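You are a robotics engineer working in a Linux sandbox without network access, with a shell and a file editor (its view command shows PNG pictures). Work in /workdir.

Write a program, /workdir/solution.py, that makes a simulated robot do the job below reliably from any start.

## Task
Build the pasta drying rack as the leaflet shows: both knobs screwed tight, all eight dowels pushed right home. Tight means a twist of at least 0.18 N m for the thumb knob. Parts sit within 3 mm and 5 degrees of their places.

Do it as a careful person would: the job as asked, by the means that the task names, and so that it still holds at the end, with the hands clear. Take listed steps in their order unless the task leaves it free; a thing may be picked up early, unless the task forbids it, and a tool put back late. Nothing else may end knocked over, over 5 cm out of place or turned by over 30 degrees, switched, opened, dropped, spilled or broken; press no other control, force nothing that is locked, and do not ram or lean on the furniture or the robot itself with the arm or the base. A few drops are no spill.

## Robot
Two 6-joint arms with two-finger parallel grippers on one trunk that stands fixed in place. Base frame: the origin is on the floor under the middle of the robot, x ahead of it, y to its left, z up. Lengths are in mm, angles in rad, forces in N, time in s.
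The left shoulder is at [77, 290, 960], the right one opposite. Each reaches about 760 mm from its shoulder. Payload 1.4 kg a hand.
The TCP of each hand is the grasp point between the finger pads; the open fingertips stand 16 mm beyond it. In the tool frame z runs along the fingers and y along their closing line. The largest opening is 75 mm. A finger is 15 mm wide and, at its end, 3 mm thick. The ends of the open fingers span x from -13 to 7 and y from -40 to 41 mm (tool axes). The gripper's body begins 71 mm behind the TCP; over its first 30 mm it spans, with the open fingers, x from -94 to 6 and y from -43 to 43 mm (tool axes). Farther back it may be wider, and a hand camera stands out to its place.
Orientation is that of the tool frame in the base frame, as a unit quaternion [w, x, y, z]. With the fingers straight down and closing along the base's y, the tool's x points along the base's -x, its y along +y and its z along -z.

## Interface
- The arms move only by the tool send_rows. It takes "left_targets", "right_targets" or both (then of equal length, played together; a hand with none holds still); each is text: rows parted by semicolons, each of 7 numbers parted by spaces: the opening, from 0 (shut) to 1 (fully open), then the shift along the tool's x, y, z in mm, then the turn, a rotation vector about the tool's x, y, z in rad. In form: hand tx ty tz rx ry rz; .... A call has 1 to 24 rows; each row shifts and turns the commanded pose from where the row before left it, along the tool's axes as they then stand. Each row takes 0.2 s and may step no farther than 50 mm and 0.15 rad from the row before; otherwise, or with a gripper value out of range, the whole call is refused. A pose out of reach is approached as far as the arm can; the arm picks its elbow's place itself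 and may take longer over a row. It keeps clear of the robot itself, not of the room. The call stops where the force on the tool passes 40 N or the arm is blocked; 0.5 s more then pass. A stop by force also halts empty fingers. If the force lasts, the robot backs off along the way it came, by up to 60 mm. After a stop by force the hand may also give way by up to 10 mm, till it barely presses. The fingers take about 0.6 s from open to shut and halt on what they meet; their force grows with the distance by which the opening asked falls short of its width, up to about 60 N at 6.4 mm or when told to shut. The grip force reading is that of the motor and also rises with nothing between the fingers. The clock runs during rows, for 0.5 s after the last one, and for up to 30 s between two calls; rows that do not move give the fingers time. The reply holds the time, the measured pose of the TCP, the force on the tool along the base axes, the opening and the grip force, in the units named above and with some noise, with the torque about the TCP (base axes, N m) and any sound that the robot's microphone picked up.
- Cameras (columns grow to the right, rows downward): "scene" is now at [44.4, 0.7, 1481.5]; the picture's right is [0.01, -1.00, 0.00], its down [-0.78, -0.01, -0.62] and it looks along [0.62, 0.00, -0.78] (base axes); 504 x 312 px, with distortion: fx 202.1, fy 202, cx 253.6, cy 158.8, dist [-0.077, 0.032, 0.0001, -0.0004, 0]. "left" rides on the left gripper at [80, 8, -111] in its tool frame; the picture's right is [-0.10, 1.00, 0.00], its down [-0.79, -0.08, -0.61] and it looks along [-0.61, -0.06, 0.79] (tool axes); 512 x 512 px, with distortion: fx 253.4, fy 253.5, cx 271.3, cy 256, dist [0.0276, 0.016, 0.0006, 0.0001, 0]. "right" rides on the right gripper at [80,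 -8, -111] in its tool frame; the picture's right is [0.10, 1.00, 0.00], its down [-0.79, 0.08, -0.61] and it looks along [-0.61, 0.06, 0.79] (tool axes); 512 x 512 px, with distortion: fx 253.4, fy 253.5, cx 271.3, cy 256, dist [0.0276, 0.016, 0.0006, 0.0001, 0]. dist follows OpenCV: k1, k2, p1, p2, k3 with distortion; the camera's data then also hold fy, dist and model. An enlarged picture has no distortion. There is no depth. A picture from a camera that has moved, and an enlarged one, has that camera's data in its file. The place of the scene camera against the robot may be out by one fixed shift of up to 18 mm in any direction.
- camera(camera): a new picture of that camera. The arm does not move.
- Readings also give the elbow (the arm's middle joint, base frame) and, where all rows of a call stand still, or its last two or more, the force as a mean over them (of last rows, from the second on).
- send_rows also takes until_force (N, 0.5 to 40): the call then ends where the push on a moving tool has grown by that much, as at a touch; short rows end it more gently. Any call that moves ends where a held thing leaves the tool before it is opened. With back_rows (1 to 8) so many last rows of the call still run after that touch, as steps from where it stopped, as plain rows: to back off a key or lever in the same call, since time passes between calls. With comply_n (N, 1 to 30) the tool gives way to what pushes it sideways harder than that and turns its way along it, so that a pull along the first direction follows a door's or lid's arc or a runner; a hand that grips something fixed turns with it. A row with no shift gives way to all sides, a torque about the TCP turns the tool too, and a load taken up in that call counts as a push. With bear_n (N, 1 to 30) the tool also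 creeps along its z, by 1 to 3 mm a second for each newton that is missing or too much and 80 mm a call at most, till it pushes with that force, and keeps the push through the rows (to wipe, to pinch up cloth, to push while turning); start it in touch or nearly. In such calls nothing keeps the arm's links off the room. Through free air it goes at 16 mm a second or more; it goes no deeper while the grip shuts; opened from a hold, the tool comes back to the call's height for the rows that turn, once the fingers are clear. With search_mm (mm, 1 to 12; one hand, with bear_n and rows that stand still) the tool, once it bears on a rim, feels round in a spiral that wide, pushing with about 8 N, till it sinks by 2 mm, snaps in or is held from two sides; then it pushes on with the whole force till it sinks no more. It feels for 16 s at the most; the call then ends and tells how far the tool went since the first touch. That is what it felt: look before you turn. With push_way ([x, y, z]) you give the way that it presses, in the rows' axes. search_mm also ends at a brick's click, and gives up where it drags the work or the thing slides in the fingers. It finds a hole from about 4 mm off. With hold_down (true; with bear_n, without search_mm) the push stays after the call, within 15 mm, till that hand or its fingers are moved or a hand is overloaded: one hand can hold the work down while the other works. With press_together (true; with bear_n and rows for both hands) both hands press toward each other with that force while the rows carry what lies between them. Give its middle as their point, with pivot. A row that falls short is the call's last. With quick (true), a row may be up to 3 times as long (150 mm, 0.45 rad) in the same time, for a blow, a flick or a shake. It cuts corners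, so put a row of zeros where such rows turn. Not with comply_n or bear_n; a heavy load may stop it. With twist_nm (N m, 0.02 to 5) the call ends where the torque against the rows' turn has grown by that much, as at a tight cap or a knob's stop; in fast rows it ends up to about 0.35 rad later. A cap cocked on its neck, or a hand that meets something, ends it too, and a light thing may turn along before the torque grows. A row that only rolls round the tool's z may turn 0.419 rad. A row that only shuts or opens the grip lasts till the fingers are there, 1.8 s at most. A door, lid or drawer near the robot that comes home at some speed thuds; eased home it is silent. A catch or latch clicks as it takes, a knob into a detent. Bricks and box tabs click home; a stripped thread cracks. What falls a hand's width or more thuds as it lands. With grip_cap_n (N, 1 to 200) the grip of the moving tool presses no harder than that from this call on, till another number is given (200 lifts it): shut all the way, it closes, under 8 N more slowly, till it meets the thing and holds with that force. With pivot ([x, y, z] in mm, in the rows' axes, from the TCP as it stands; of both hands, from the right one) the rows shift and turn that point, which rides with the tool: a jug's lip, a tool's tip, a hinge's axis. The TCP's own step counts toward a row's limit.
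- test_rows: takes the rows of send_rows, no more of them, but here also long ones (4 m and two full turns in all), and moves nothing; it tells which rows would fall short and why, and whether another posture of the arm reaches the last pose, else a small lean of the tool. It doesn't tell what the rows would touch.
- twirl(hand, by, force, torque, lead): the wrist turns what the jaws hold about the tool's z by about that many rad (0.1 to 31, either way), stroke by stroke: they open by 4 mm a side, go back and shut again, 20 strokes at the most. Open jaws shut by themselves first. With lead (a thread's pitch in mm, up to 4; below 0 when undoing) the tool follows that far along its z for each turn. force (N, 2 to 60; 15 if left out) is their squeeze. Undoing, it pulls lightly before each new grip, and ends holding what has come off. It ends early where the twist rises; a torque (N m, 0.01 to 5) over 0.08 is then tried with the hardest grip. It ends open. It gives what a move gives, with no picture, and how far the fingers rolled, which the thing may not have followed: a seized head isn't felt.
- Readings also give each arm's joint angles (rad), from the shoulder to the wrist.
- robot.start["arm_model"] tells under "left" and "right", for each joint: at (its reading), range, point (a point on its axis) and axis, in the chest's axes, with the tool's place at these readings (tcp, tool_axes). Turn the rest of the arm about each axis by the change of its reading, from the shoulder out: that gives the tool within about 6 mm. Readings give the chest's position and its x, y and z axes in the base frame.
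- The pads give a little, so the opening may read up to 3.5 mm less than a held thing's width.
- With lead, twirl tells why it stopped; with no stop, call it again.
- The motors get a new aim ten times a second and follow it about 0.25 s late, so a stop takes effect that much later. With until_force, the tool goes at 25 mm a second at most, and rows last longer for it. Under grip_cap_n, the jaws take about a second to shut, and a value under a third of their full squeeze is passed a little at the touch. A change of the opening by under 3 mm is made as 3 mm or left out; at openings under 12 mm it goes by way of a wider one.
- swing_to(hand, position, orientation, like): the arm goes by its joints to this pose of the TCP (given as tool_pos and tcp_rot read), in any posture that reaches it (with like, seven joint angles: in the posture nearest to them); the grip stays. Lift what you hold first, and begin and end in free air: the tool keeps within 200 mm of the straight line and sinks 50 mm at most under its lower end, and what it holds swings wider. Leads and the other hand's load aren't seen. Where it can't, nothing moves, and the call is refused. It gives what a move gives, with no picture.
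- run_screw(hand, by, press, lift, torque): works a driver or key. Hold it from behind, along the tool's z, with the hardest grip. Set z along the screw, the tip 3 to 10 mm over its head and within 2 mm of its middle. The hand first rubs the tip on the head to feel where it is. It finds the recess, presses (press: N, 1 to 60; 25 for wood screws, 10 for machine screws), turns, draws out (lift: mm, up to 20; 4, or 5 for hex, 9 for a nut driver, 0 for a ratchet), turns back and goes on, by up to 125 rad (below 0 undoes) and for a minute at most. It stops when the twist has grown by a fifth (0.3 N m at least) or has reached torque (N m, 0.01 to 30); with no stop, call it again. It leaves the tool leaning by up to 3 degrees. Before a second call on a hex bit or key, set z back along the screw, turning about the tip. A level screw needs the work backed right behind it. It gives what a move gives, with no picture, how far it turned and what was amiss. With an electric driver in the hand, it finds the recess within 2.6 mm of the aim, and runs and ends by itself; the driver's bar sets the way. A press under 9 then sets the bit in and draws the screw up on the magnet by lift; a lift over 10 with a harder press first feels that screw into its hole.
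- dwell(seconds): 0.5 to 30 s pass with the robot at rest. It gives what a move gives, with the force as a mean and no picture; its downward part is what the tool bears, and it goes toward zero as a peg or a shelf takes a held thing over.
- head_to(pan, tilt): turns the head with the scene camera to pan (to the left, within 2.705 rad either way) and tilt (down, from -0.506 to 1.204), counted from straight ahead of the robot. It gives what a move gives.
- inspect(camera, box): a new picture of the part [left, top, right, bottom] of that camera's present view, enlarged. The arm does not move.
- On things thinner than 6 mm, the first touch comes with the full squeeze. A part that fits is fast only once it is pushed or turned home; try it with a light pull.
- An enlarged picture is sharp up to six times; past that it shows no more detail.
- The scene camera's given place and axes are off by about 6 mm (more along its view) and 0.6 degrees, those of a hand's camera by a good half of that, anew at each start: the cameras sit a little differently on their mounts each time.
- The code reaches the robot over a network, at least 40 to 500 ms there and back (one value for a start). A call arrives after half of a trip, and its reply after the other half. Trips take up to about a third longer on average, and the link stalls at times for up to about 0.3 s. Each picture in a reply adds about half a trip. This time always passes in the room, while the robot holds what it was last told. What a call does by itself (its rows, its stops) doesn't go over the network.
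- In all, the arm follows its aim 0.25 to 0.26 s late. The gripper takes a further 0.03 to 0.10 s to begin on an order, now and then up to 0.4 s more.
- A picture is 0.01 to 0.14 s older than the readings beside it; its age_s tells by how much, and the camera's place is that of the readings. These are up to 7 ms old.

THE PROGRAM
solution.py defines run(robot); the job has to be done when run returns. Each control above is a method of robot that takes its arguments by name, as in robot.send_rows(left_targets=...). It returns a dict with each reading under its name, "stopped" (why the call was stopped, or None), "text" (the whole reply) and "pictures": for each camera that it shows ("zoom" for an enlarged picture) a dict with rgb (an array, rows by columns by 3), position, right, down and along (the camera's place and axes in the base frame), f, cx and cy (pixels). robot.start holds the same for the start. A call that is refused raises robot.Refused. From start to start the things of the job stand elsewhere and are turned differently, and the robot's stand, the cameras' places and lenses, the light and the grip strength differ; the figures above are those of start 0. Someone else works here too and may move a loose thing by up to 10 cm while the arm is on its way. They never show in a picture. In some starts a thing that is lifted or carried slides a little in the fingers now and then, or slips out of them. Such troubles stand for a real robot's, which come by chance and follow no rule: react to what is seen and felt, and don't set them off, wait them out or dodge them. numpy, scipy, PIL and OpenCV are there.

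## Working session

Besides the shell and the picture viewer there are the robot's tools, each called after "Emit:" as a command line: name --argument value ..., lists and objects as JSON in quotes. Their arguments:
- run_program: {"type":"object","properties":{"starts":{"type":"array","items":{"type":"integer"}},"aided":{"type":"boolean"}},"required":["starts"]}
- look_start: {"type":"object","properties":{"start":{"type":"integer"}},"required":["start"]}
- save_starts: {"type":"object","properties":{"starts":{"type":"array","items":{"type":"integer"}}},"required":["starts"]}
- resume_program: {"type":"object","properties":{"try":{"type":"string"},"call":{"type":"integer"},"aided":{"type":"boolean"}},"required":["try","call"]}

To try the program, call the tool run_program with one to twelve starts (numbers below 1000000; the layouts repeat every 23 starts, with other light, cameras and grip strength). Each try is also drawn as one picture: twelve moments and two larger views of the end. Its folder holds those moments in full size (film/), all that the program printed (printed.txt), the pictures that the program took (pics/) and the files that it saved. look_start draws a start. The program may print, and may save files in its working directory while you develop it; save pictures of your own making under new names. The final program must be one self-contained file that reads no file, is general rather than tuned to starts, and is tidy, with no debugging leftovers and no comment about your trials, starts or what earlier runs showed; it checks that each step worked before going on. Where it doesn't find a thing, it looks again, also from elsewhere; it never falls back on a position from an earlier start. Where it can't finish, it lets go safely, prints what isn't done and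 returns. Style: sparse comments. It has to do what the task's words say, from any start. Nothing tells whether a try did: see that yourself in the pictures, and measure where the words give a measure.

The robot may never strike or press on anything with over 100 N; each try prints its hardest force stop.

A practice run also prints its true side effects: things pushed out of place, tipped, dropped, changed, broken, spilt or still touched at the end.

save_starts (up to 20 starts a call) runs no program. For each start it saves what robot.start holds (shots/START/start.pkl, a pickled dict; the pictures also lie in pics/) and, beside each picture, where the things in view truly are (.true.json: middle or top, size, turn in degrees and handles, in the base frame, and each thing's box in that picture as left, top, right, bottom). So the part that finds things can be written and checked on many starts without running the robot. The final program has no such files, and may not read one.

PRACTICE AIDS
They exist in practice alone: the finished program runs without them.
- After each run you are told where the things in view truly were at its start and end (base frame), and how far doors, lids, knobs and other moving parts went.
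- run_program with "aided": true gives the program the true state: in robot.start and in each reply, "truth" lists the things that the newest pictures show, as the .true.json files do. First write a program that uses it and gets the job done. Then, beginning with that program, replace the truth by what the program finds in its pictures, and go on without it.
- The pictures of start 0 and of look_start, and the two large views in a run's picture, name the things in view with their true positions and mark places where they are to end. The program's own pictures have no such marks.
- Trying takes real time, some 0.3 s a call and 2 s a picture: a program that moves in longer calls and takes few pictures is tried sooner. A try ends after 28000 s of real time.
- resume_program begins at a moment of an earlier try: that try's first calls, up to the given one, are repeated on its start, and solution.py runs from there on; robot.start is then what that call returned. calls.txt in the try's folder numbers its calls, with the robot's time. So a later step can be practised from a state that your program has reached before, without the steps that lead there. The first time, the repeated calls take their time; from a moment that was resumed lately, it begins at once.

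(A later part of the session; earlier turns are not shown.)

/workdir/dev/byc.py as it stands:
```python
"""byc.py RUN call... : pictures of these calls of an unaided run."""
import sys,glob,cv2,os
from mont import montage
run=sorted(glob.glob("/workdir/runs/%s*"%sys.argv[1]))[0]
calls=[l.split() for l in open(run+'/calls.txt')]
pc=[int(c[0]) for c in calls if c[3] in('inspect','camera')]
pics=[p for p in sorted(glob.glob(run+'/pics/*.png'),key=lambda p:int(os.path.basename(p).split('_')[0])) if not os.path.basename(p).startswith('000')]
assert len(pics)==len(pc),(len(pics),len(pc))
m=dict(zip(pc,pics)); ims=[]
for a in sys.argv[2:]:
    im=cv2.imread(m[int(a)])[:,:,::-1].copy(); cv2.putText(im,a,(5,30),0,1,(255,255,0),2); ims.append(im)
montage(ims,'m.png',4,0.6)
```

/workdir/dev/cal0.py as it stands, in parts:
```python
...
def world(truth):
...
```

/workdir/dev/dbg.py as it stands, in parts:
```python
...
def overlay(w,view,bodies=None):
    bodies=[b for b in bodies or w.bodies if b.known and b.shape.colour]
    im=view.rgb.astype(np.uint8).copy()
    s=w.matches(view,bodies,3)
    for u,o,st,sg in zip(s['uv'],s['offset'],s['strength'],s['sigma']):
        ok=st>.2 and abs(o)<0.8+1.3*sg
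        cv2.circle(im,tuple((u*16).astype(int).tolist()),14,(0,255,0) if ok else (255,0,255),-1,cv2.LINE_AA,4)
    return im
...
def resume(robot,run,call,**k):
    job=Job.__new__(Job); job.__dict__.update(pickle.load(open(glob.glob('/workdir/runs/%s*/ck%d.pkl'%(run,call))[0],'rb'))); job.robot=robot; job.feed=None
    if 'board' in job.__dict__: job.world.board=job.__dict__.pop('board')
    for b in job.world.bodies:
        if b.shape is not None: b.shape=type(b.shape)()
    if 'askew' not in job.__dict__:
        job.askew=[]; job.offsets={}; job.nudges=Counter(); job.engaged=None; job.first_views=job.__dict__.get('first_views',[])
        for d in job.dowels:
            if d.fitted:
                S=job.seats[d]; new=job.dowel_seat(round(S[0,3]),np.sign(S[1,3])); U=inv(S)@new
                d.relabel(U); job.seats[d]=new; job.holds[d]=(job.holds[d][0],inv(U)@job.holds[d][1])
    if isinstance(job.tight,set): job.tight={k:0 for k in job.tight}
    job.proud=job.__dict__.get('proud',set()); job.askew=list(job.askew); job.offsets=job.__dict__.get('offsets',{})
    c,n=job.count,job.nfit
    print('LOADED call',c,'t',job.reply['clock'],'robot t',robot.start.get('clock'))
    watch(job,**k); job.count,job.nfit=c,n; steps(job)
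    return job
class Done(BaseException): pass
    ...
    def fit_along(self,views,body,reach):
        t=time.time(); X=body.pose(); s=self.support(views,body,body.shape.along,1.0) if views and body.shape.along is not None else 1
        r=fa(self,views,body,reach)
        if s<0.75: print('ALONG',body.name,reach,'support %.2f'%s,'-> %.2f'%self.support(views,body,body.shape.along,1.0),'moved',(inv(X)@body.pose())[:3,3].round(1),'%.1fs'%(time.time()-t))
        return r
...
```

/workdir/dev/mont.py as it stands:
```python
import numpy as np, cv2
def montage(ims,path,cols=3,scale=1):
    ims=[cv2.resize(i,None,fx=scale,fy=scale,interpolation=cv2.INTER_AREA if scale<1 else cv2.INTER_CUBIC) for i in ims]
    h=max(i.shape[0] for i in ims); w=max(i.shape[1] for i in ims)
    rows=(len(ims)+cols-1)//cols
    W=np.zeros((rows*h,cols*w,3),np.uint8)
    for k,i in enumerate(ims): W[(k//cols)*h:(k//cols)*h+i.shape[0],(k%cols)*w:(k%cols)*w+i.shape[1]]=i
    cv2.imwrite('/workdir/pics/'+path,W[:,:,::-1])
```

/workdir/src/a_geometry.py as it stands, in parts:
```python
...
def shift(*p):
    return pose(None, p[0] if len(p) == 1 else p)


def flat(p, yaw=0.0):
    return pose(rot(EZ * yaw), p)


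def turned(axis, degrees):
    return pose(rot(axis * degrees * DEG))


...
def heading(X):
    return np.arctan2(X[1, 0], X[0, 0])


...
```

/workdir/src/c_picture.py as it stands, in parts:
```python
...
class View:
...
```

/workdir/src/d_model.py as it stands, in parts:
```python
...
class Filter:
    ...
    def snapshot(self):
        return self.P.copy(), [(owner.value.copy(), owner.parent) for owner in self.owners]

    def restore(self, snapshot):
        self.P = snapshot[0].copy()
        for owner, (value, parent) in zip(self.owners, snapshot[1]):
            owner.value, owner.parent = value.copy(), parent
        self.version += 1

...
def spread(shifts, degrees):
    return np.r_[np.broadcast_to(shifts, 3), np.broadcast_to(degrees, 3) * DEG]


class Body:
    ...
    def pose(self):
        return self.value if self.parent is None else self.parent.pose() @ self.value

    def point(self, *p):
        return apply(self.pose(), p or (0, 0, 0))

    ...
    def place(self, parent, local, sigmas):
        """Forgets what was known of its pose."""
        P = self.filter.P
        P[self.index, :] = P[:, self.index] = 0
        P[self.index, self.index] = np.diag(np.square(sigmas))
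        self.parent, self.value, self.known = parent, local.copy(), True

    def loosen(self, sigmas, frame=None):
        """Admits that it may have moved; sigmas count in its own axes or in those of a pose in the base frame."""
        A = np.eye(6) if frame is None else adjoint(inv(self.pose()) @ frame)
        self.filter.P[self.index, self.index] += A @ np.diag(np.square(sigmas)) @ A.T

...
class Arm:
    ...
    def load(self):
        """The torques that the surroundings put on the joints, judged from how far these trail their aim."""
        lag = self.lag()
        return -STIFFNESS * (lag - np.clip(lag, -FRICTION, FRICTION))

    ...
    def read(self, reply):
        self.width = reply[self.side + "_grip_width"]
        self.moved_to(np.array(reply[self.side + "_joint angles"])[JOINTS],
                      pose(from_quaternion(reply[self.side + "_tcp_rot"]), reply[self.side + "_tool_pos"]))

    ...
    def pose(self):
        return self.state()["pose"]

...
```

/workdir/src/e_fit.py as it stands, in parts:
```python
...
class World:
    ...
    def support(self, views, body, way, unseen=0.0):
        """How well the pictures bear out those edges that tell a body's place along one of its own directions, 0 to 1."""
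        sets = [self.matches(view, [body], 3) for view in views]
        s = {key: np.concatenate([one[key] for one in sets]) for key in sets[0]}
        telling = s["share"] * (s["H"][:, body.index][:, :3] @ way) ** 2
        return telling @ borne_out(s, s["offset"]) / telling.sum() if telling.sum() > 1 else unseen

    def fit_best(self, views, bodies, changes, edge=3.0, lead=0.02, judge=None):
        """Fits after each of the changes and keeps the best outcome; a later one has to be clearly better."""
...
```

View /workdir/pics/m1.png

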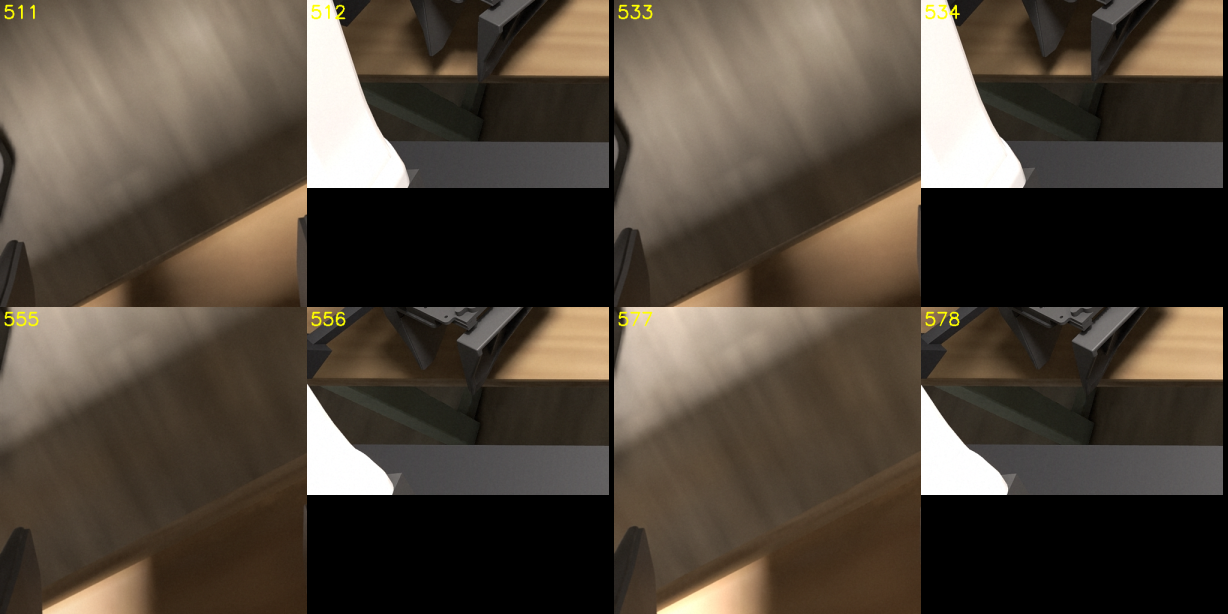

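View /workdir/pics/m.png

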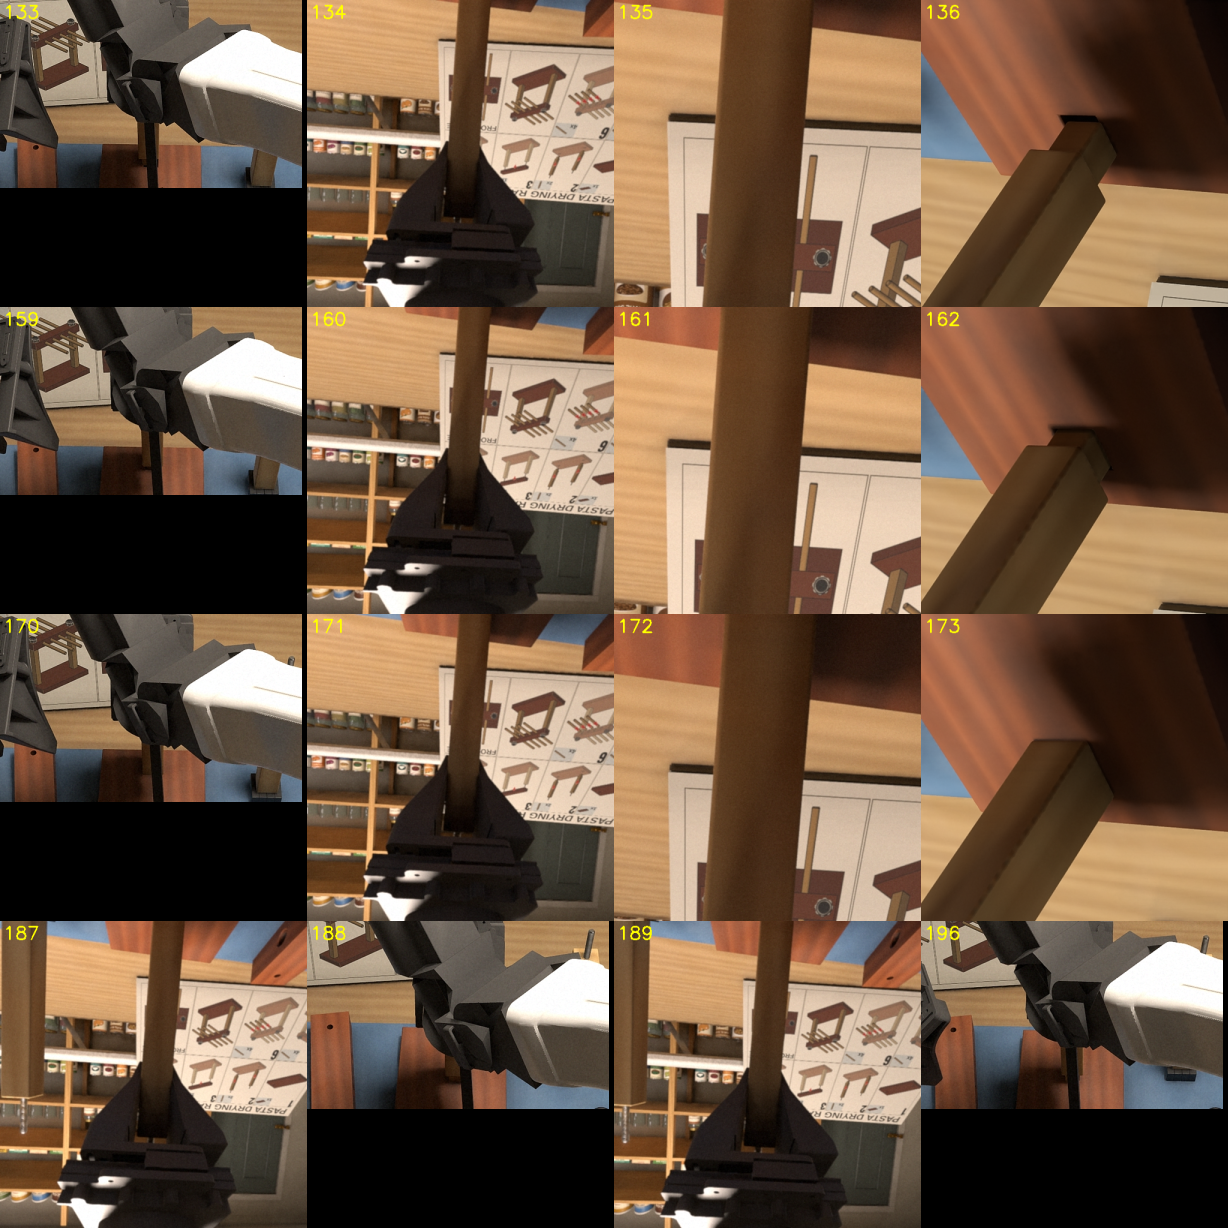

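```bash
cd /workdir; python3 dev/byc.py 075_start495 177 181 185 192 193 194 197 198 228 229 230 234 239 251 271 301 329 359 388 419; cat src/e_fit.py | sed -n 60,211p
```

```text
            body.shape.outline(edges)
            if edges.rows:
                rows = np.vstack(edges.rows)
                rows = np.c_[apply(X, rows[:, :3]), rows[:, 3:6] @ X[:3, :3].T, rows[:, 6:9] @ X[:3, :3].T, rows[:, 9:],
                             np.full(len(rows), k), np.full(len(rows), edges.step)]
                parts.append(rows[view.shows(rows[:, :3])])
        rows = np.vstack(parts + [np.zeros((0, 13))])
        if not bodies[0].shape.exposed:
            rows = rows[~self.hidden(eye, rows[:, :3], self.occluders(camera))]
        P = rows[:, :3]
        uv, depth = view.project(P)
        along = (view.project(P + rows[:, 3:6] * 0.1)[0] - uv) * 10
        normal = unit(along[:, ::-1] * [-1, 1])
        normal *= np.where(((view.project(P + rows[:, 6:9] * 0.1)[0] - uv) * normal).sum(1) > 0, -1, 1)[:, None]
        slope = np.stack([((view.project(P + e * 0.1)[0] - uv) * normal).sum(1) * 10 for e in np.eye(3)], 1)
        twist_rows, owner = np.c_[slope, np.cross(P, slope)], rows[:, 11].astype(int)
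        H = np.zeros((len(P), len(self.filter.P)))
        for k in np.unique(owner):
            H[owner == k] = twist_rows[owner == k] @ (bodies[k].jacobian() - camera_rows)
        sigma = np.hypot(0.3, rows[:, 9] * view.f[0] / depth)
        share = np.minimum(np.linalg.norm(along, axis=1) * rows[:, 12] / SAMPLE_PX, 1)
        first = np.diff(rows[:, 10] + 1000 * owner, prepend=-1) != 0
        return {"uv": uv, "normal": normal, "H": H, "sigma": sigma, "share": share, "owner": owner, "first": first}

    def responses(self, view, bodies, s, reach):
        rise, score = np.zeros((2, len(s["uv"]), 2 * reach + 1), np.float32)
        for k in np.unique(s["owner"]):
            mine = s["owner"] == k
            rise[mine], score[mine] = view.profiles(s["uv"][mine], s["normal"][mine], reach, bodies[k].shape.colour)
        return rise, score

    def search(self, views, bodies, root):
        """A wide search over the likeliest errors; returns the best one in units of the filter's root."""
        sets = [self.samples(view, bodies) for view in views]
        B = np.vstack([s["H"] for s in sets]) @ root
        if len(B) < 8:
            return np.zeros(len(root))
        share = np.concatenate([s["share"] for s in sets])
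        _, size, axes = np.linalg.svd(B * np.sqrt(share / share.sum())[:, None], full_matrices=False)
        axes = axes[:int(np.clip((size > 0.35).sum(), 1, 12))]
        B = B @ axes.T
        typical = np.percentile(np.linalg.norm(B, axis=1), 85)
        if typical < 1.0:
            return np.zeros(len(root))
        reach = int(np.clip(3.2 * typical + 3, 6, 110))
        score = np.vstack([self.responses(view, bodies, s, reach)[1] for view, s in zip(views, sets)])
        score *= (score >= cv2.dilate(score, np.ones((1, 3)))) * share[:, None]
        keep = self.rng.permutation(len(B))[:450]
        B, score, rows = B[keep], score[keep], np.arange(len(keep))
        worth = np.clip(share.sum() / 1.5, 12, 90) / share[keep].sum()
        best, width = np.zeros((1, len(axes))), 1.3
        for _ in range(9):
            blur = max(typical * width * 0.17, 1.0)
            offsets = np.arange(-int(2.5 * blur), int(2.5 * blur) + 1)
            field = np.zeros_like(score)
            for k in offsets[::max(1, int(blur / 4))]:
                wide = cv2.dilate(score, np.ones((1, max(1, int(blur / 4)) | 1))) if blur >= 8 else score
                np.maximum(field, np.roll(wide, k, 1) * np.float32(np.exp(-0.5 * (k / blur) ** 2)), out=field)
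            field[:, [0, -1]] = 0
            step = self.rng.standard_normal((1200, len(axes))) * width * self.rng.uniform(0.3, 1.2, (1200, 1))
            step *= self.rng.random(step.shape) < 0.7
            tried = np.vstack([best, best[self.rng.integers(len(best), size=1200)] + step])
            at = np.clip(tried @ B.T + reach + 0.5, 0, 2 * reach).astype(int)
            merit = field[rows, at].sum(1) * worth - 0.3 * (tried ** 2).sum(1)
            best, width = tried[np.argsort(-merit)[:12]], max(width * 0.62, 0.7 / typical)
        return best[0] @ axes

    def matches(self, view, bodies, reach):
        """Samples with the offset of the nearest good edge and its strength."""
        s = self.samples(view, bodies)
        rise, score = self.responses(view, bodies, s, reach + 1)
        offsets = np.arange(-reach, reach + 1)
        peak = (rise[:, 1:-1] >= rise[:, :-2]) & (rise[:, 1:-1] > rise[:, 2:])
        merit = peak * score[:, 1:-1] * np.exp(-0.5 * (offsets / np.hypot(0.45 * reach, s["sigma"])[:, None]) ** 2)
        at, rows = merit.argmax(1), np.arange(len(merit))
        a, b, c = rise[rows, at], rise[rows, at + 1], rise[rows, at + 2]
        s["offset"] = offsets[at] + np.clip(0.5 * (a - c) / np.minimum(a - 2 * b + c, -1e-6), -0.5, 0.5)
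        s["strength"] = score[rows, at + 1] * (merit[rows, at] > 0)
        return s

    def solve(self, views, bodies):
        root = self.filter.root()
        total = self.search(views, bodies, root)
        self.filter.correct(root @ total)
        for reach, slack in ((5, 1.5), (4, 0.8), (3, 0.3), (3, 0.0)):
            sets = [self.matches(view, bodies, reach) for view in views]
            s = {key: np.concatenate([one[key] for one in sets]) for key in sets[0]}
            B, step = s["H"] @ root, np.zeros(len(root))
            rows, starts = np.c_[B, s["offset"]], np.flatnonzero(s["first"])
            for _ in range(3):
                miss = (s["offset"] - B @ step) / (s["sigma"] + slack)
                weight = 0.25 * s["share"] * np.clip(s["strength"] / 0.5, 0, 1) ** 2 / s["sigma"] ** 2 / (1 + (miss / 1.8) ** 2) ** 2
                # The samples of one edge share a bias as large as their own error.
                pull = np.add.reduceat(rows * weight[:, None], starts)
                give = 1 / (np.add.reduceat(weight, starts) + 1 / s["sigma"][starts] ** 2)
                normal = (rows.T * weight) @ rows - (pull.T * give) @ pull
                A = np.eye(len(root)) + normal[:-1, :-1]
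                step = np.linalg.solve(A, normal[:-1, -1] - total)
            self.filter.correct(root @ step)
            total += step
        good = borne_out(s, s["offset"] - B @ step)
        seen = np.bincount(s["owner"], s["share"], len(bodies))
        agree = np.bincount(s["owner"], s["share"] * good, len(bodies)) / np.maximum(seen, 1e-6)
        return root @ np.linalg.solve(A, root.T), dict(zip(bodies, zip(agree, seen))), np.linalg.norm(total)

    def fit(self, views, bodies=None, least=0.45):
        """Fits the model to pictures of one moment. Returns (share of outline found, samples in view) for each body."""
        bodies = [b for b in bodies or self.bodies if b.known and b.shape.colour and views]
        before, report = self.filter.snapshot(), {}
        while bodies:
            P, verdict, self.surprise = self.solve(views, bodies)
            report.update(verdict)
            doubtful = [b for b in bodies if verdict[b][0] < least and verdict[b][1] > 3]
            if not doubtful:
                self.filter.P = P
                break
            self.filter.restore(before)
            worst = min(verdict[b][0] for b in doubtful)
            bodies = [b for b in bodies if verdict[b][1] > 0 and not (b in doubtful and verdict[b][0] < worst + 0.15)]
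        return report

    def support(self, views, body, way, unseen=0.0):
        """How well the pictures bear out those edges that tell a body's place along one of its own directions, 0 to 1."""
        sets = [self.matches(view, [body], 3) for view in views]
        s = {key: np.concatenate([one[key] for one in sets]) for key in sets[0]}
        telling = s["share"] * (s["H"][:, body.index][:, :3] @ way) ** 2
        return telling @ borne_out(s, s["offset"]) / telling.sum() if telling.sum() > 1 else unseen

    def fit_best(self, views, bodies, changes, edge=3.0, lead=0.02, judge=None):
        """Fits after each of the changes and keeps the best outcome; a later one has to be clearly better."""
        before, best = self.filter.snapshot(), None
        for change in changes:
            self.filter.restore(before)
            change()
            report = self.fit(views, bodies)
            merit = judge(report) if judge else sum((agree - 0.5) * seen for agree, seen in report.values())
            if best is None or merit > best[0] + edge + lead * abs(best[0]):
                best = merit, report, self.filter.snapshot()
        self.filter.restore(best[2])
        return best[1]

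    def fit_along(self, views, body, reach):
        """Tries other places along a long part if little else than its long edges agrees. Returns a report if it does."""
        along = body.shape.along
        if along is None or not views or self.support(views, body, along, 1.0) > 0.62:
            return {}

        def slide(distance):
            body.correct(np.r_[along * distance, 0, 0, 0])
            body.loosen(spread(0.3 + 4 * along, 0.2) * bool(distance))

        return self.fit_best(views, [body], [lambda d=d: slide(d) for d in sorted(range(-reach, reach + 1, 9), key=abs)], 6.0)
```

View /workdir/pics/m.png

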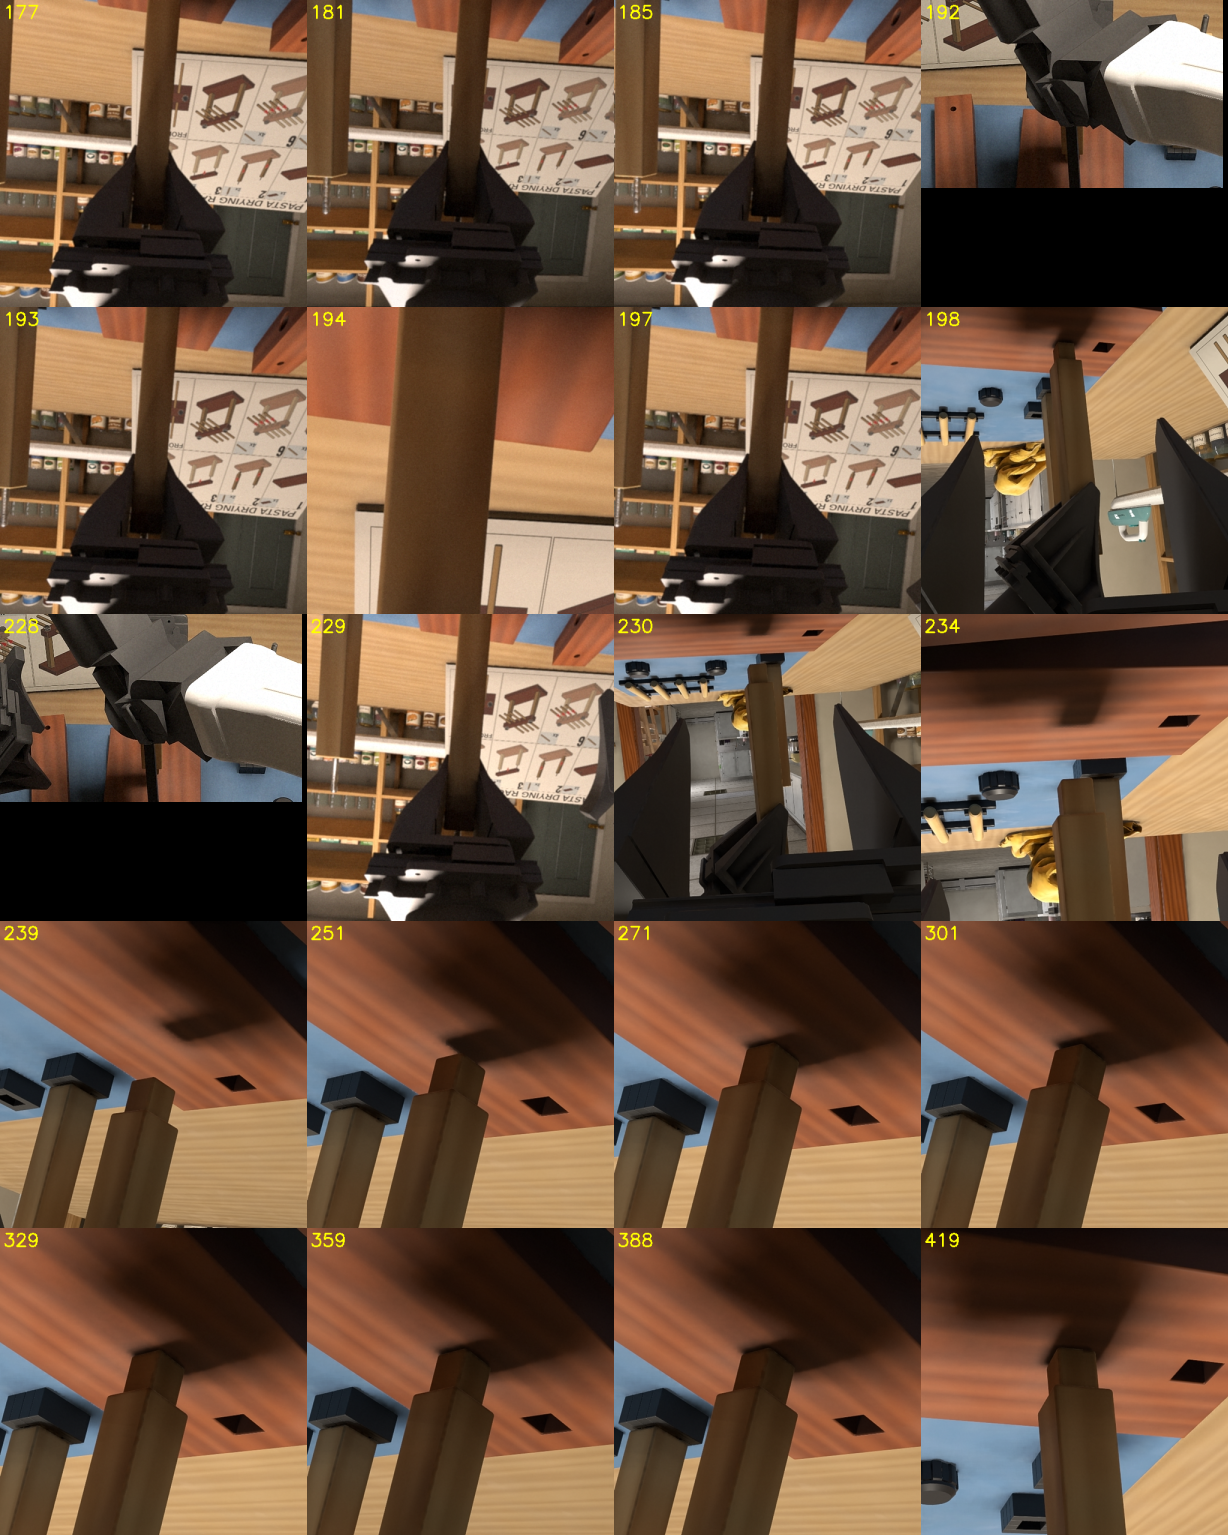

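```bash
cd /workdir; cat > /tmp/t.py <<'E'
import sys,glob,json,os,numpy as np
np.set_printoptions(precision=2,suppress=True)
run='/workdir/runs/075_start495'
calls=[l.split() for l in open(run+'/calls.txt')]
pc=[int(c[0]) for c in calls if c[3] in('inspect','camera')]
pics=[p for p in sorted(glob.glob(run+'/pics/*.png'),key=lambda p:int(os.path.basename(p).split('_')[0])) if not os.path.basename(p).startswith('000')]
m=dict(zip(pc,pics))
for c in (97,106,134,160,171,177,179,181,183,185,187,193,197):
    j=json.load(open(m[c].replace('.png','.json')))
    print(c,calls[c-1][1],np.array(j['position']),np.array(j['along']),j['f'])
E
python3 /tmp/t.py; sed -n 60,200p src/b_shapes.py; cat src/f_find.py | sed -n 40,121p
```

```text
97 128.1 [420.3  18.2 944.8] [1.   0.04 0.07] 280.2
106 136.2 [416.7  15.5 924.5] [1.   0.05 0.06] 280.2
134 164.4 [418.7  17.7 914.8] [1.   0.05 0.07] 280.2
160 191.0 [419.2  13.7 907.2] [1.   0.05 0.07] 280.2
171 202.5 [417.3  14.9 896.9] [1.   0.06 0.07] 280.2
177 213.1 [402.3  11.9 916.1] [1.   0.06 0.06] 288.0
179 215.8 [387.9   9.9 913.1] [0.99 0.07 0.08] 279.0
181 218.0 [369.7   6.1 912.8] [0.99 0.08 0.08] 279.0
183 220.7 [368.8   6.1 912.2] [0.99 0.08 0.09] 279.0
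185 222.8 [366.8   5.5 912.3] [0.99 0.08 0.09] 279.0
187 224.5 [366.5   5.3 912.1] [0.99 0.08 0.09] 279.0
193 230.6 [372.8  15.  918.8] [1.   0.04 0.05] 291.0
197 235.6 [372.9  15.2 918.7] [1.   0.04 0.05] 291.0
        facing = (self.eye - centre) @ normal > 0
        if hole and not facing:
            return
        u = unit(np.cross(normal, [0.3, 0.5, 0.8]))
        n = int(np.clip(2 * np.pi * radius / self.step, 12, 120))
        t = np.arange(n)[:, None] * 2 * np.pi / n
        out = u * np.cos(t) + np.cross(normal, u) * np.sin(t)
        if far_side or not facing:
            toward = unit(np.cross(normal, np.cross(self.eye - centre, normal)))
            out = out[out @ toward * (-1 if facing else 1) > 0.25]
        inward = out if hole else -out if facing else -normal
        self.add(centre + out * radius, np.cross(normal, out), inward, doubt)

    def rod(self, a, b, radius, doubt=0.1):
        a, b = np.asarray(a, float), np.asarray(b, float)
        axis = unit(b - a)
        sight = self.eye - a
        sight = sight - axis * (sight @ axis)
        c = min(radius / max(np.linalg.norm(sight), 1e-6), 1.0)
        for side in (-1, 1):
            out = unit(sight) * c + side * np.cross(axis, unit(sight)) * np.sqrt(1 - c * c)
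            fades = 0.8 * (out @ self.shade > 0.3)
            self.line(a + out * (radius - fades), b + out * (radius - fades), -out, max(doubt, fades))


class Shape:
    """Boxes serve for clearance, solids for hiding, outline() for fitting to pictures.

    A part goes to its seat along way; its tips meet their counterparts when it is depth short of home.
    There it keeps some play (mm and degrees) about its pivot.
    Its handles are (cost, pose) of places where fingers can close along y; rest is how it lies well on a level top.
    """
    colour, boxes, solids, exposed, weight, middle, along = None, (), (), False, 0.0, (0, 0, 0), EX
    width, opening, way, depth, push, tips = 0.0, 0.0, -EZ, 0.0, 3.5, [(0, 0, 0)]
    pivot, play = (0, 0, 0), ((0.1, 0.1, 0.3), (0.3, 0.3, 0))
    symmetries, handles, rest = [np.eye(4)], (), np.eye(4)

    def __init__(self):
        self.boxes = [(np.array(lo, float), np.array(hi, float)) for lo, hi in self.boxes]
        self.solids = self.solids or [box_planes(lo, hi) for lo, hi in self.boxes]
        self.corners = np.vstack([corners(lo, hi) for lo, hi in self.boxes])

    def outline(self, e):
        pass

    def centre_line(self, near):
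        """Points of it that end midway between the pads when it is gripped near there."""
        return [near * EX + EX * along for along in (-5, 5)]

    def across(self, way):
        """Its width for fingers that close along this way."""
        return self.width

    def settled(self, out):
        """How it sits against its seat when it is let go so far from home."""
        return shift(-self.way * out)

    def balls(self):
        found = []
        for lo, hi in self.boxes:
            cell = np.clip(np.min(hi - lo), 8, 16)
            count = np.ceil((hi - lo) / cell - 0.01).astype(int)
            size = (hi - lo) / count
            grid = np.stack(np.meshgrid(*map(np.arange, count), indexing="ij"), -1).reshape(-1, 3)
            found.append(np.c_[lo + (grid + 0.5) * size, np.full(len(grid), size.max() * 0.55)])
        return np.vstack(found)


def prism(axis, start, end, radius):
    t = np.arange(12) * np.pi / 6
    planes = np.zeros((14, 4))
    planes[:12, (axis + 1) % 3], planes[:12, (axis + 2) % 3], planes[:12, 3] = np.cos(t), np.sin(t), -radius * 0.96
    planes[12:, axis], planes[12:, 3] = (1, -1), (-end, start)
    return planes


class Board(Shape):
    """Origin in the middle of its top; x points away from the robot."""
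    colour = "blue"
    boxes = [(-BOARD * [0.5, 0.5, 1], BOARD * [0.5, 0.5, 0])]

    def outline(self, e):
        for s in (-1, 1):
            x, y = s * BOARD[0] / 2, s * BOARD[1] / 2
            e.line([x, 40 - BOARD[1] / 2, 0], [x, BOARD[1] / 2 - 40, 0], -s * EX, 0.8)
            e.line([40 - BOARD[0] / 2, y, 0], [BOARD[0] / 2 - 40, y, 0], -s * EY, 0.8)


class Foot(Shape):
    """Origin in its middle; x runs along it."""
    colour = "red"
    boxes = [(-FOOT / 2, FOOT / 2)]

    def outline(self, e):
        e.box(-FOOT / 2, FOOT / 2)
        if e.eye[2] > FOOT[2] / 2:
            for x in (-POST_SPAN, POST_SPAN):
                for out in (EX, -EX, EY, -EY):
                    middle = np.array([x, 0, FOOT[2] / 2]) + out * (SOCKET / 2 + BEVEL)
                    sight = e.eye - middle
                    if sight @ (EZ - out) > 0:
                        middle = middle + (sight / sight[2] - out - EZ) * BEVEL
                    half = np.cross(EZ, out) * SOCKET * 0.42
                    e.line(middle - half, middle + half, out, 0.2)


class Beam(Shape):
    """Origin in its middle; x runs along it, z along the studs' holes."""
    colour, weight, width, opening = "red", 1.8, BEAM[1], 62.0
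    depth, tips = STUD_TOP - POST_TOP, [(x, 0, -BEAM[2] / 2) for x in (-POST_SPAN, POST_SPAN)]
    pivot, play = (0, 0, TENON - POST_TOP - BEAM[2] / 2), ((0.3, 0.3, 0.15), (0.25, 0.05, 0.3))
    boxes, rest = [(-BEAM / 2, BEAM / 2)], shift(0, 0, BEAM[2] / 2)
    symmetries = [turned(EZ, a) @ turned(EX, b) for a in (0, 180) for b in (0, 180)]
    handles = [(abs(abs(x) - 45) / 600 + z / 80, shift(x, 0, 0) @ turned(EX, a) @ shift(0, 0, z))
               for x in (-70, -45, 0, 45, 70) for a in (0, 90) for z in (0, 12)]

    def across(self, way):
        return BEAM[np.abs(way).argmax()]

    def outline(self, e):
        e.box(-BEAM / 2, BEAM / 2)
        for s in (-1, 1):
            for x in HOLES:
                e.ring([x, s * BEAM[1] / 2, 0], s * EY, 7.0, hole=True, doubt=0.45)
            for x in (-POST_SPAN, POST_SPAN):
                e.ring([x, 0, s * BEAM[2] / 2], s * EZ, 3.3, hole=True)


class Post(Shape):
    """Origin at the tenon's end; z runs up to the stud."""
    colour, weight, middle, width, opening, depth = "wood", 0.7, (0, 0, 105), 24.0, 50.0, TENON
    along, pivot, play = EZ, (0, 0, TENON), ((0.2, 0.2, 0.1), (0.15, 0.15, 0.8))
    boxes = [((-8, -8, 0), (8, 8, TENON)), ((-12, -12, TENON), (12, 12, POST_TOP)),
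             ((-3, -3, POST_TOP), (3, 3, STUD_TOP))]
    solids = [box_planes((-7.6, -7.6, 0.3), (7.6, 7.6, TENON)),
              box_planes((-11.4, -11.4, TENON + 0.6), (11.4, 11.4, POST_TOP - 0.6)), prism(2, POST_TOP, STUD_TOP - 1, 2.6)]
    symmetries, rest = [turned(EZ, a) for a in range(0, 360, 90)], shift(-103, 0, 12) @ turned(EY, 90)
    handles = [(cost, shift(0, 0, z)) for cost, z in ((0.04, 45), (0, 75), (0.08, 110), (0.1, 142), (0.12, 170))]

    def centre_line(self, near):
        return [near * EZ + EZ * along for along in (-5, 5)]

    def unexplained(self, view, colour):
        free = np.ones(view.rgb.shape[:2], np.uint8)
        boxes = [apply(body.pose(), corners(*box)) for body in self.world.bodies for box in body.shape.boxes
                 if body.is_known() and body.name != "board" and (body.name != "foot" or colour in ("red", "new"))]
        for box in boxes + [corners(*TRUNK[0]) - EX * 30]:
            uv, depth = view.project(box)
            if depth.min() > 20:
                cv2.fillConvexPoly(free, cv2.convexHull(np.clip(uv, -9000, 9000).round().astype(np.int32)), 0)
        for arm in self.world.arms.values():
            centres, radii = arm.balls(arm.true_q(), arm.width)
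            for uv, depth, radius in zip(*view.project(centres[0]), radii):
                if depth > 2 * radius and np.abs(uv).max() < 3000:
                    cv2.circle(free, tuple(uv.round().astype(int).tolist()), int(radius * view.f[0] / depth), 0, -1)
        return free

    def change(self, view, earlier, P):
        now, before = view.sample(view.project(P)[0]), earlier.sample(earlier.project(P)[0])
        differs = np.abs(np.log(now + 10) - np.log(before + 10)).max(-1)
        lit = soft((now.max(-1) / (before.max(-1) + 1) - 0.7) / 0.05)
        return soft((differs - 0.12) / 0.025) * lit * earlier.shows(P) * (np.abs(self.grid) > BOARD[:2] / 2 - 20).any(-1)

    def layer(self, colour, z):
        if (colour, z) not in self.maps:
            P = apply(self.frame, np.dstack([self.grid, np.full(self.shape, z)]))
            total, count = np.zeros((2,) + self.shape, np.float32)
            for k, view in enumerate(self.views[:len(self.earlier)] if colour == "new" else self.views):
                uv, depth = view.project(P)
                uv = np.clip(uv, -10, 5000).astype(np.float32)
                shown = cv2.remap(self.unexplained(view, colour), uv[..., 0], uv[..., 1], cv2.INTER_NEAREST)
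                shown = shown * (depth > 20) * (view.f[0] / np.maximum(depth, 20)) ** 2
                total += shown * (self.change(view, self.earlier[k], P) if colour == "new"
                                  else likeness(view.sample(uv), colour, view.camera.cast))
                count += shown
            self.maps[colour, z] = np.where(count > 0, total / np.maximum(count, 1e-6), UNSEEN).astype(np.float32)
        return self.maps[colour, z]

    def mean(self, colour, points, yaw=0.0):
        total = np.zeros(self.shape, np.float32)
        for x, y, z in np.array(points) @ rot(EZ * yaw).T:
            move = np.float32([[1, 0, -round(y / CELL)], [0, 1, -round(x / CELL)]])
            total += cv2.warpAffine(self.layer(colour, round(z)), move, self.shape[::-1], flags=cv2.INTER_NEAREST, borderValue=UNSEEN)
        return total / len(points)

    def at(self, colour, points, X):
        cell = np.round((X[:2, 3] - self.grid[0, 0]) / CELL).astype(int)
        return self.mean(colour, points, heading(X))[tuple(cell)]

    def search(self, colour, inside, sides, yaws=(0.0,), count=1, apart=25.0, bonus=0.0):
        """The best places as (score, pose on the board)."""
        best, turn = np.full(self.shape, -9, np.float32), np.zeros(self.shape)
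        for yaw in yaws:
            score = self.mean(colour, inside, yaw) - np.max([self.mean(colour, side, yaw) for side in sides], 0) + bonus
            turn[score > best] = yaw
            best = np.maximum(best, score)
        span, found = np.abs(np.array(inside)).max(0)[:2] + apart, []
        for _ in range(count):
            at = np.unravel_index(best.argmax(), self.shape)
            X = flat(np.r_[self.grid[at], 0], turn[at])
            found.append((float(best[at]), X))
            best[(np.abs((self.grid - self.grid[at]) @ X[:2, :2]) < span).all(-1)] = -9
        return found


def find_board(view):
    """The board's pose from its blue outline; its known size gives the height."""
    blue = (likeness(cv2.blur(view.rgb, (3, 3)), "blue", view.camera.cast) > 0.5).astype(np.uint8)
    blue = cv2.morphologyEx(blue, cv2.MORPH_OPEN, np.ones((2, 2)))
    count, labels, stats, _ = cv2.connectedComponentsWithStats(blue)
    if count < 2 or stats[1:, 4].max() < 800:
        return None
    eye = view.camera.point()
    level = eye[2] - 700
    clouds = {k: view.on_level(np.argwhere(labels == k)[:, ::-1], level)[:, :2]
              for k in range(1, count) if stats[k, 4] > 0.1 * stats[1:, 4].max()}
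    main = clouds[1 + stats[1:, 4].argmax()].mean(0)
    cloud = np.vstack([c for c in clouds.values() if (np.abs(c.mean(0) - main) < BOARD[:2] * [0.5, 0.8]).all()])
    centre, size, angle = cv2.minAreaRect(cloud.astype(np.float32))
    if abs(max(size) / max(min(size), 1) / (BOARD[1] / BOARD[0]) - 1) > 0.12:
        return None
    place = eye + (np.r_[centre, level] - eye) * BOARD[1] / max(size)
    return flat(place, wrap(angle * DEG + (np.pi / 2 if size[0] > size[1] else 0), np.pi))
```

```bash
cd /workdir; ls runs/076_start495/*.pkl | head -3; sed -n 1,58p src/e_fit.py; sed -n 1,102p src/c_picture.py; grep -n "pics\|json" dev/mock.py | head
```

```text
runs/076_start495/ck1017.pkl
runs/076_start495/ck1019.pkl
runs/076_start495/ck1112.pkl
from d_model import *

SAMPLE_PX = 7.0


def borne_out(samples, miss):
    return np.clip((samples["strength"] - 0.1) / 0.2, 0, 1) * (np.abs(miss) < 0.8 + 1.3 * samples["sigma"])


def agreement(report):
    """The share of all outlines in a fit's report that was found; 0 if too little was in view."""
    seen = sum(seen for _, seen in report.values())
    return sum(agree * seen for agree, seen in report.values()) / seen if seen > 8 else 0.0


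class World:
    """What is known of the robot and the parts, and how pictures improve it."""

    def __init__(self, start):
        self.filter = Filter()
        self.arms = {side: Arm(self.filter, start, side) for side in ("left", "right")}
        self.head = self.board = None
        self.bodies = []
        self.rng = np.random.default_rng(0)

    def add(self, name, shape, parent, local, sigmas):
        self.bodies.append(Body(self.filter, parent, local, sigmas, shape, name))
        return self.bodies[-1]

    def read(self, reply):
        for arm in self.arms.values():
            arm.read(reply)

    def occluders(self, camera, without=None):
        found = [(b.pose(), planes, -0.25) for b in self.bodies if b.known and b is not without for planes in b.shape.solids]
        for arm in self.arms.values():
            hand, rest = arm.solids()
            own = arm.camera is camera
            if arm is not without:
                found += [(X, planes, doubt if own else doubt + 2) for X, planes, doubt in hand + ([] if own else rest)]
        return found

    def hidden(self, eye, P, occluders):
        out = np.zeros(len(P), bool)
        for X, planes, grow in occluders:
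            back = inv(X)
            out |= behind(apply(back, P), apply(back, eye), planes, grow)
        return out

    def samples(self, view, bodies):
        """Visible outline samples of the bodies, with their rows in the filter."""
        camera = view.camera
        eye, C, camera_rows = camera.point(), camera.pose(), camera.jacobian()
        parts = []
        for k, body in enumerate(bodies):
            X = body.pose()
            local_eye = apply(inv(X), eye)
            near = max(min(box_distance(local_eye, np.eye(4), lo, hi) for lo, hi in body.shape.boxes), 90)
from b_shapes import *

BOARD_HUE = np.array([-0.19, 0.18])


def soft(x):
    return 1 / (1 + np.exp(-np.clip(x, -20, 20)))


def hues(rgb, cast=(0.0, 0.0)):
    log = np.log(rgb + 5)
    return log[..., 0] - log[..., 1] - cast[0], log[..., 2] - log[..., 1] - cast[1]


def likeness(rgb, colour, cast):
    """How well pixels suit a material, from 0 to 1."""
    u, v = hues(rgb, cast)
    if colour == "blue":
        return soft((v - u - 0.16) / 0.04)
    if colour == "red":
        return soft((u - 0.17) / 0.04) * soft((u + 0.9 * v - 0.03) / 0.03)
    if colour == "wood":
        return soft((u - v - 0.33) / 0.05) * soft((0.04 - u - 0.9 * v) / 0.03)
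    if colour == "plain":
        return np.maximum(likeness(rgb, "dark", cast), likeness(rgb, "grey", cast))
    if colour == "grey":
        return soft((0.2 - u + v) / 0.04) * soft((0.16 + u - v) / 0.04)
    return soft((105 - rgb.max(-1)) / 9) * soft((0.42 - u + v) / 0.05) * soft((0.36 + u - v) / 0.05)


def colour_cast(rgb):
    """The camera's cast, judged from the largest bluish patch, which is the board."""
    smooth = cv2.blur(rgb, (3, 3))
    u, v = hues(smooth)
    mask = (v - u > 0.09) & (smooth[..., 1] > 70) & (smooth.max(-1) < 250)
    count, labels, stats, _ = cv2.connectedComponentsWithStats(mask.astype(np.uint8), connectivity=4)
    if count < 2 or stats[1:, 4].max() < 1500:
        return None
    mask = labels == 1 + stats[1:, 4].argmax()
    mask &= v - u >= np.median((v - u)[mask])
    return np.array([np.median(u[mask]), np.median(v[mask])]) - BOARD_HUE * 1.08


def camera_pose(picture):
    return pose(orthonormal(np.array([picture["right"], picture["down"], picture["along"]]).T), picture["position"])


class View:
    def __init__(self, picture, camera):
        self.rgb = np.ascontiguousarray(picture["rgb"], np.float32)
        self.size = np.array(self.rgb.shape[1::-1])
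        self.f = np.array([picture["f"], picture.get("fy") or picture["f"]], float)
        self.c = np.array([picture["cx"], picture["cy"]], float)
        self.dist = np.zeros(5)
        if picture.get("dist") is not None:
            self.dist[:len(picture["dist"])] = picture["dist"][:5]
        self.camera = camera

    def project(self, P):
        """Pixels and depths of points."""
        p = apply(inv(self.camera.pose()), P)
        z = np.maximum(p[..., 2], 1e-3)
        x, y = np.clip(p[..., 0] / z, -50, 50), np.clip(p[..., 1] / z, -50, 50)
        k1, k2, p1, p2, k3 = self.dist
        r = np.minimum(x * x + y * y, 3)
        g = 1 + r * (k1 + r * (k2 + r * k3))
        xy = np.stack([x * g + 2 * p1 * x * y + p2 * (r + 2 * x * x), y * g + p1 * (r + 2 * y * y) + 2 * p2 * x * y], -1)
        return xy * self.f + self.c, p[..., 2]

    def shows(self, P, border=4):
        uv, depth = self.project(P)
        return (depth > 20) & (uv > border).all(-1) & (uv < self.size - 1 - border).all(-1)

    def on_level(self, uv, z):
        K = np.array([[self.f[0], 0, self.c[0]], [0, self.f[1], self.c[1]], [0, 0, 1]])
        xy = cv2.undistortPoints(np.asarray(uv, float).reshape(-1, 1, 2), K, self.dist).reshape(-1, 2)
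        C = self.camera.pose()
        rays = np.c_[xy, np.ones(len(xy))] @ C[:3, :3].T
        return C[:3, 3] + rays * ((z - C[2, 3]) / rays[:, 2])[:, None]

    def sample(self, uv):
        uv = np.clip(uv, -10, 5000).astype(np.float32)
        return cv2.remap(self.rgb, uv[..., 0], uv[..., 1], cv2.INTER_LINEAR, borderMode=cv2.BORDER_REPLICATE)

    def profiles(self, uv, normal, reach, colour):
        """Edge strength along each normal from -reach to reach: raw, and weighed by the colour on the inner side."""
        steps = np.arange(-reach - 3, reach + 4.0)
        tangent = normal[:, ::-1] * [-1, 1]
        rgb = sum(self.sample((uv + k * tangent)[:, None] + steps[:, None] * normal[:, None]) for k in (-2, -1, 0, 1, 2)) / 5
        rise = np.linalg.norm(rgb[:, 4:-2] - rgb[:, 2:-4], axis=2) / 2
        strength = np.maximum(rise - 1.2, 0) / (rgb[:, 3:-3].mean(2) + 25)
        strength = strength / (strength + 0.045)
        inner = rgb[:, :-6] if colour in ("dark", "plain") else rgb[:, 1:-5]
        suits = likeness(inner, colour, self.camera.cast)
        if colour != "blue":
            suits = np.maximum(suits, 0.6 * soft((45 - inner.max(-1)) / 6))
        if colour in ("red", "wood"):
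            u, v = hues(inner, self.camera.cast)
            suits = np.maximum(suits, 0.5 * soft((u - v - 0.2) / 0.05))
        if colour == "wood":
            suits = np.maximum(suits, 0.7 * soft((inner[..., :2].min(-1) - 215) / 6))
        return rise, strength * (0.3 + 0.7 * suits)
2:import sys,json,pickle,time; sys.path.insert(0,'/workdir/src'); sys.path.insert(0,'/workdir/dev')
7:        for t in json.load(open(f'/workdir/shots/{s}/pics/000_{c}.true.json'))['things']: th[(t['name'],tuple(t['centre']))]=t
```

```bash
cd /workdir; cat > dev/unaided.py <<'E'
import sys,glob,json,os; sys.path.insert(0,'/workdir/dev')
from dbg import *
def pics_of(run):
    run=glob.glob('/workdir/runs/%s*'%run)[0]
    calls=[l.split() for l in open(run+'/calls.txt')]
    pc=[int(c[0]) for c in calls if c[3] in('inspect','camera')]
    pics=[p for p in sorted(glob.glob(run+'/pics/*.png'),key=lambda p:int(os.path.basename(p).split('_')[0])) if not os.path.basename(p).startswith('000')]
    m=dict(zip(pc,pics))
    def get(c):
        j=json.load(open(m[c].replace('.png','.json'))); j['rgb']=cv2.imread(m[c])[:,:,::-1].copy(); return j
    return get
def ck(run,call):
    job=Job.__new__(Job); job.__dict__.update(pickle.load(open(glob.glob('/workdir/runs/%s*/ck%d.pkl'%(run,call))[0],'rb'))); job.feed=None
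    for b in job.world.bodies:
        if b.shape is not None: b.shape=type(b.shape)()
    return job
E
grep -m2 STEP runs/076_start495/log.txt; cat > /tmp/t.py <<'E'
import sys; sys.path.insert(0,'/workdir/dev')
from unaided import *
get=pics_of('075_start495'); job=ck('076_start495',int(open('/workdir/runs/076_start495/log.txt').read().split('STEP set_post [] call ')[1].split()[0])); w=job.world
v=View(get(213),w.head); foot=job.foot; print(foot.point(), heading(foot.pose())/DEG)
s0=w.filter.snapshot(); ims=[]
for dx,dy,yaw in ((-50,-9,0),(-48,-8,1),(-44,-6,2),(-40,-6,-1)):
    w.filter.restore(s0)
    foot.place(job.board,shift(dx,dy,0)@foot.value@turned(EZ,yaw),spread((2,2,.1),(.06,.06,2)))
    rep=w.fit_best([v],[foot],[lambda s=s: foot.loosen(s,flat(foot.point())) for s in (JOSTLED,SHOVED)])
    print(foot.point(),rep[foot],w.support([v],foot,EX,1.0)); ims.append(overlay(w,v,[foot]))
    rep=w.fit_along([v],foot,99); print('  along',foot.point(),rep.get(foot),w.support([v],foot,EX,1.0)); ims.append(overlay(w,v,[foot]))
montage(ims[:4],'m.png',2,1.0)
E
python3 /tmp/t.py
```

```text
STEP set_post [] call 78 t 87 real 62
STEP confirm [] call 165 t 201 real 166
[461.51  18.19 760.61] -1.5912431962345686
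[400.97  18.55 760.63] (np.float64(0.6251903102548294), np.float64(141.12003213191855)) 0.5851162735520106
  along [455.56  16.57 760.63] (np.float64(0.9960560320930985), np.float64(98.67887124543172)) 0.9991036095307265
[401.09  18.67 760.35] (np.float64(0.6497810880666932), np.float64(139.72430943079453)) 0.690750267882254
  along [401.09  18.67 760.35] None 0.690750267882254
[401.1   18.68 760.34] (np.float64(0.6500359723233584), np.float64(139.72526917300868)) 0.6908964024790573
  along [401.1   18.68 760.34] None 0.6908964024790573
[455.72  16.65 760.59] (np.float64(0.9960917590005947), np.float64(98.8191357155723)) 0.9984236622954815
  along [455.72  16.65 760.59] None 0.9984236622954815
```

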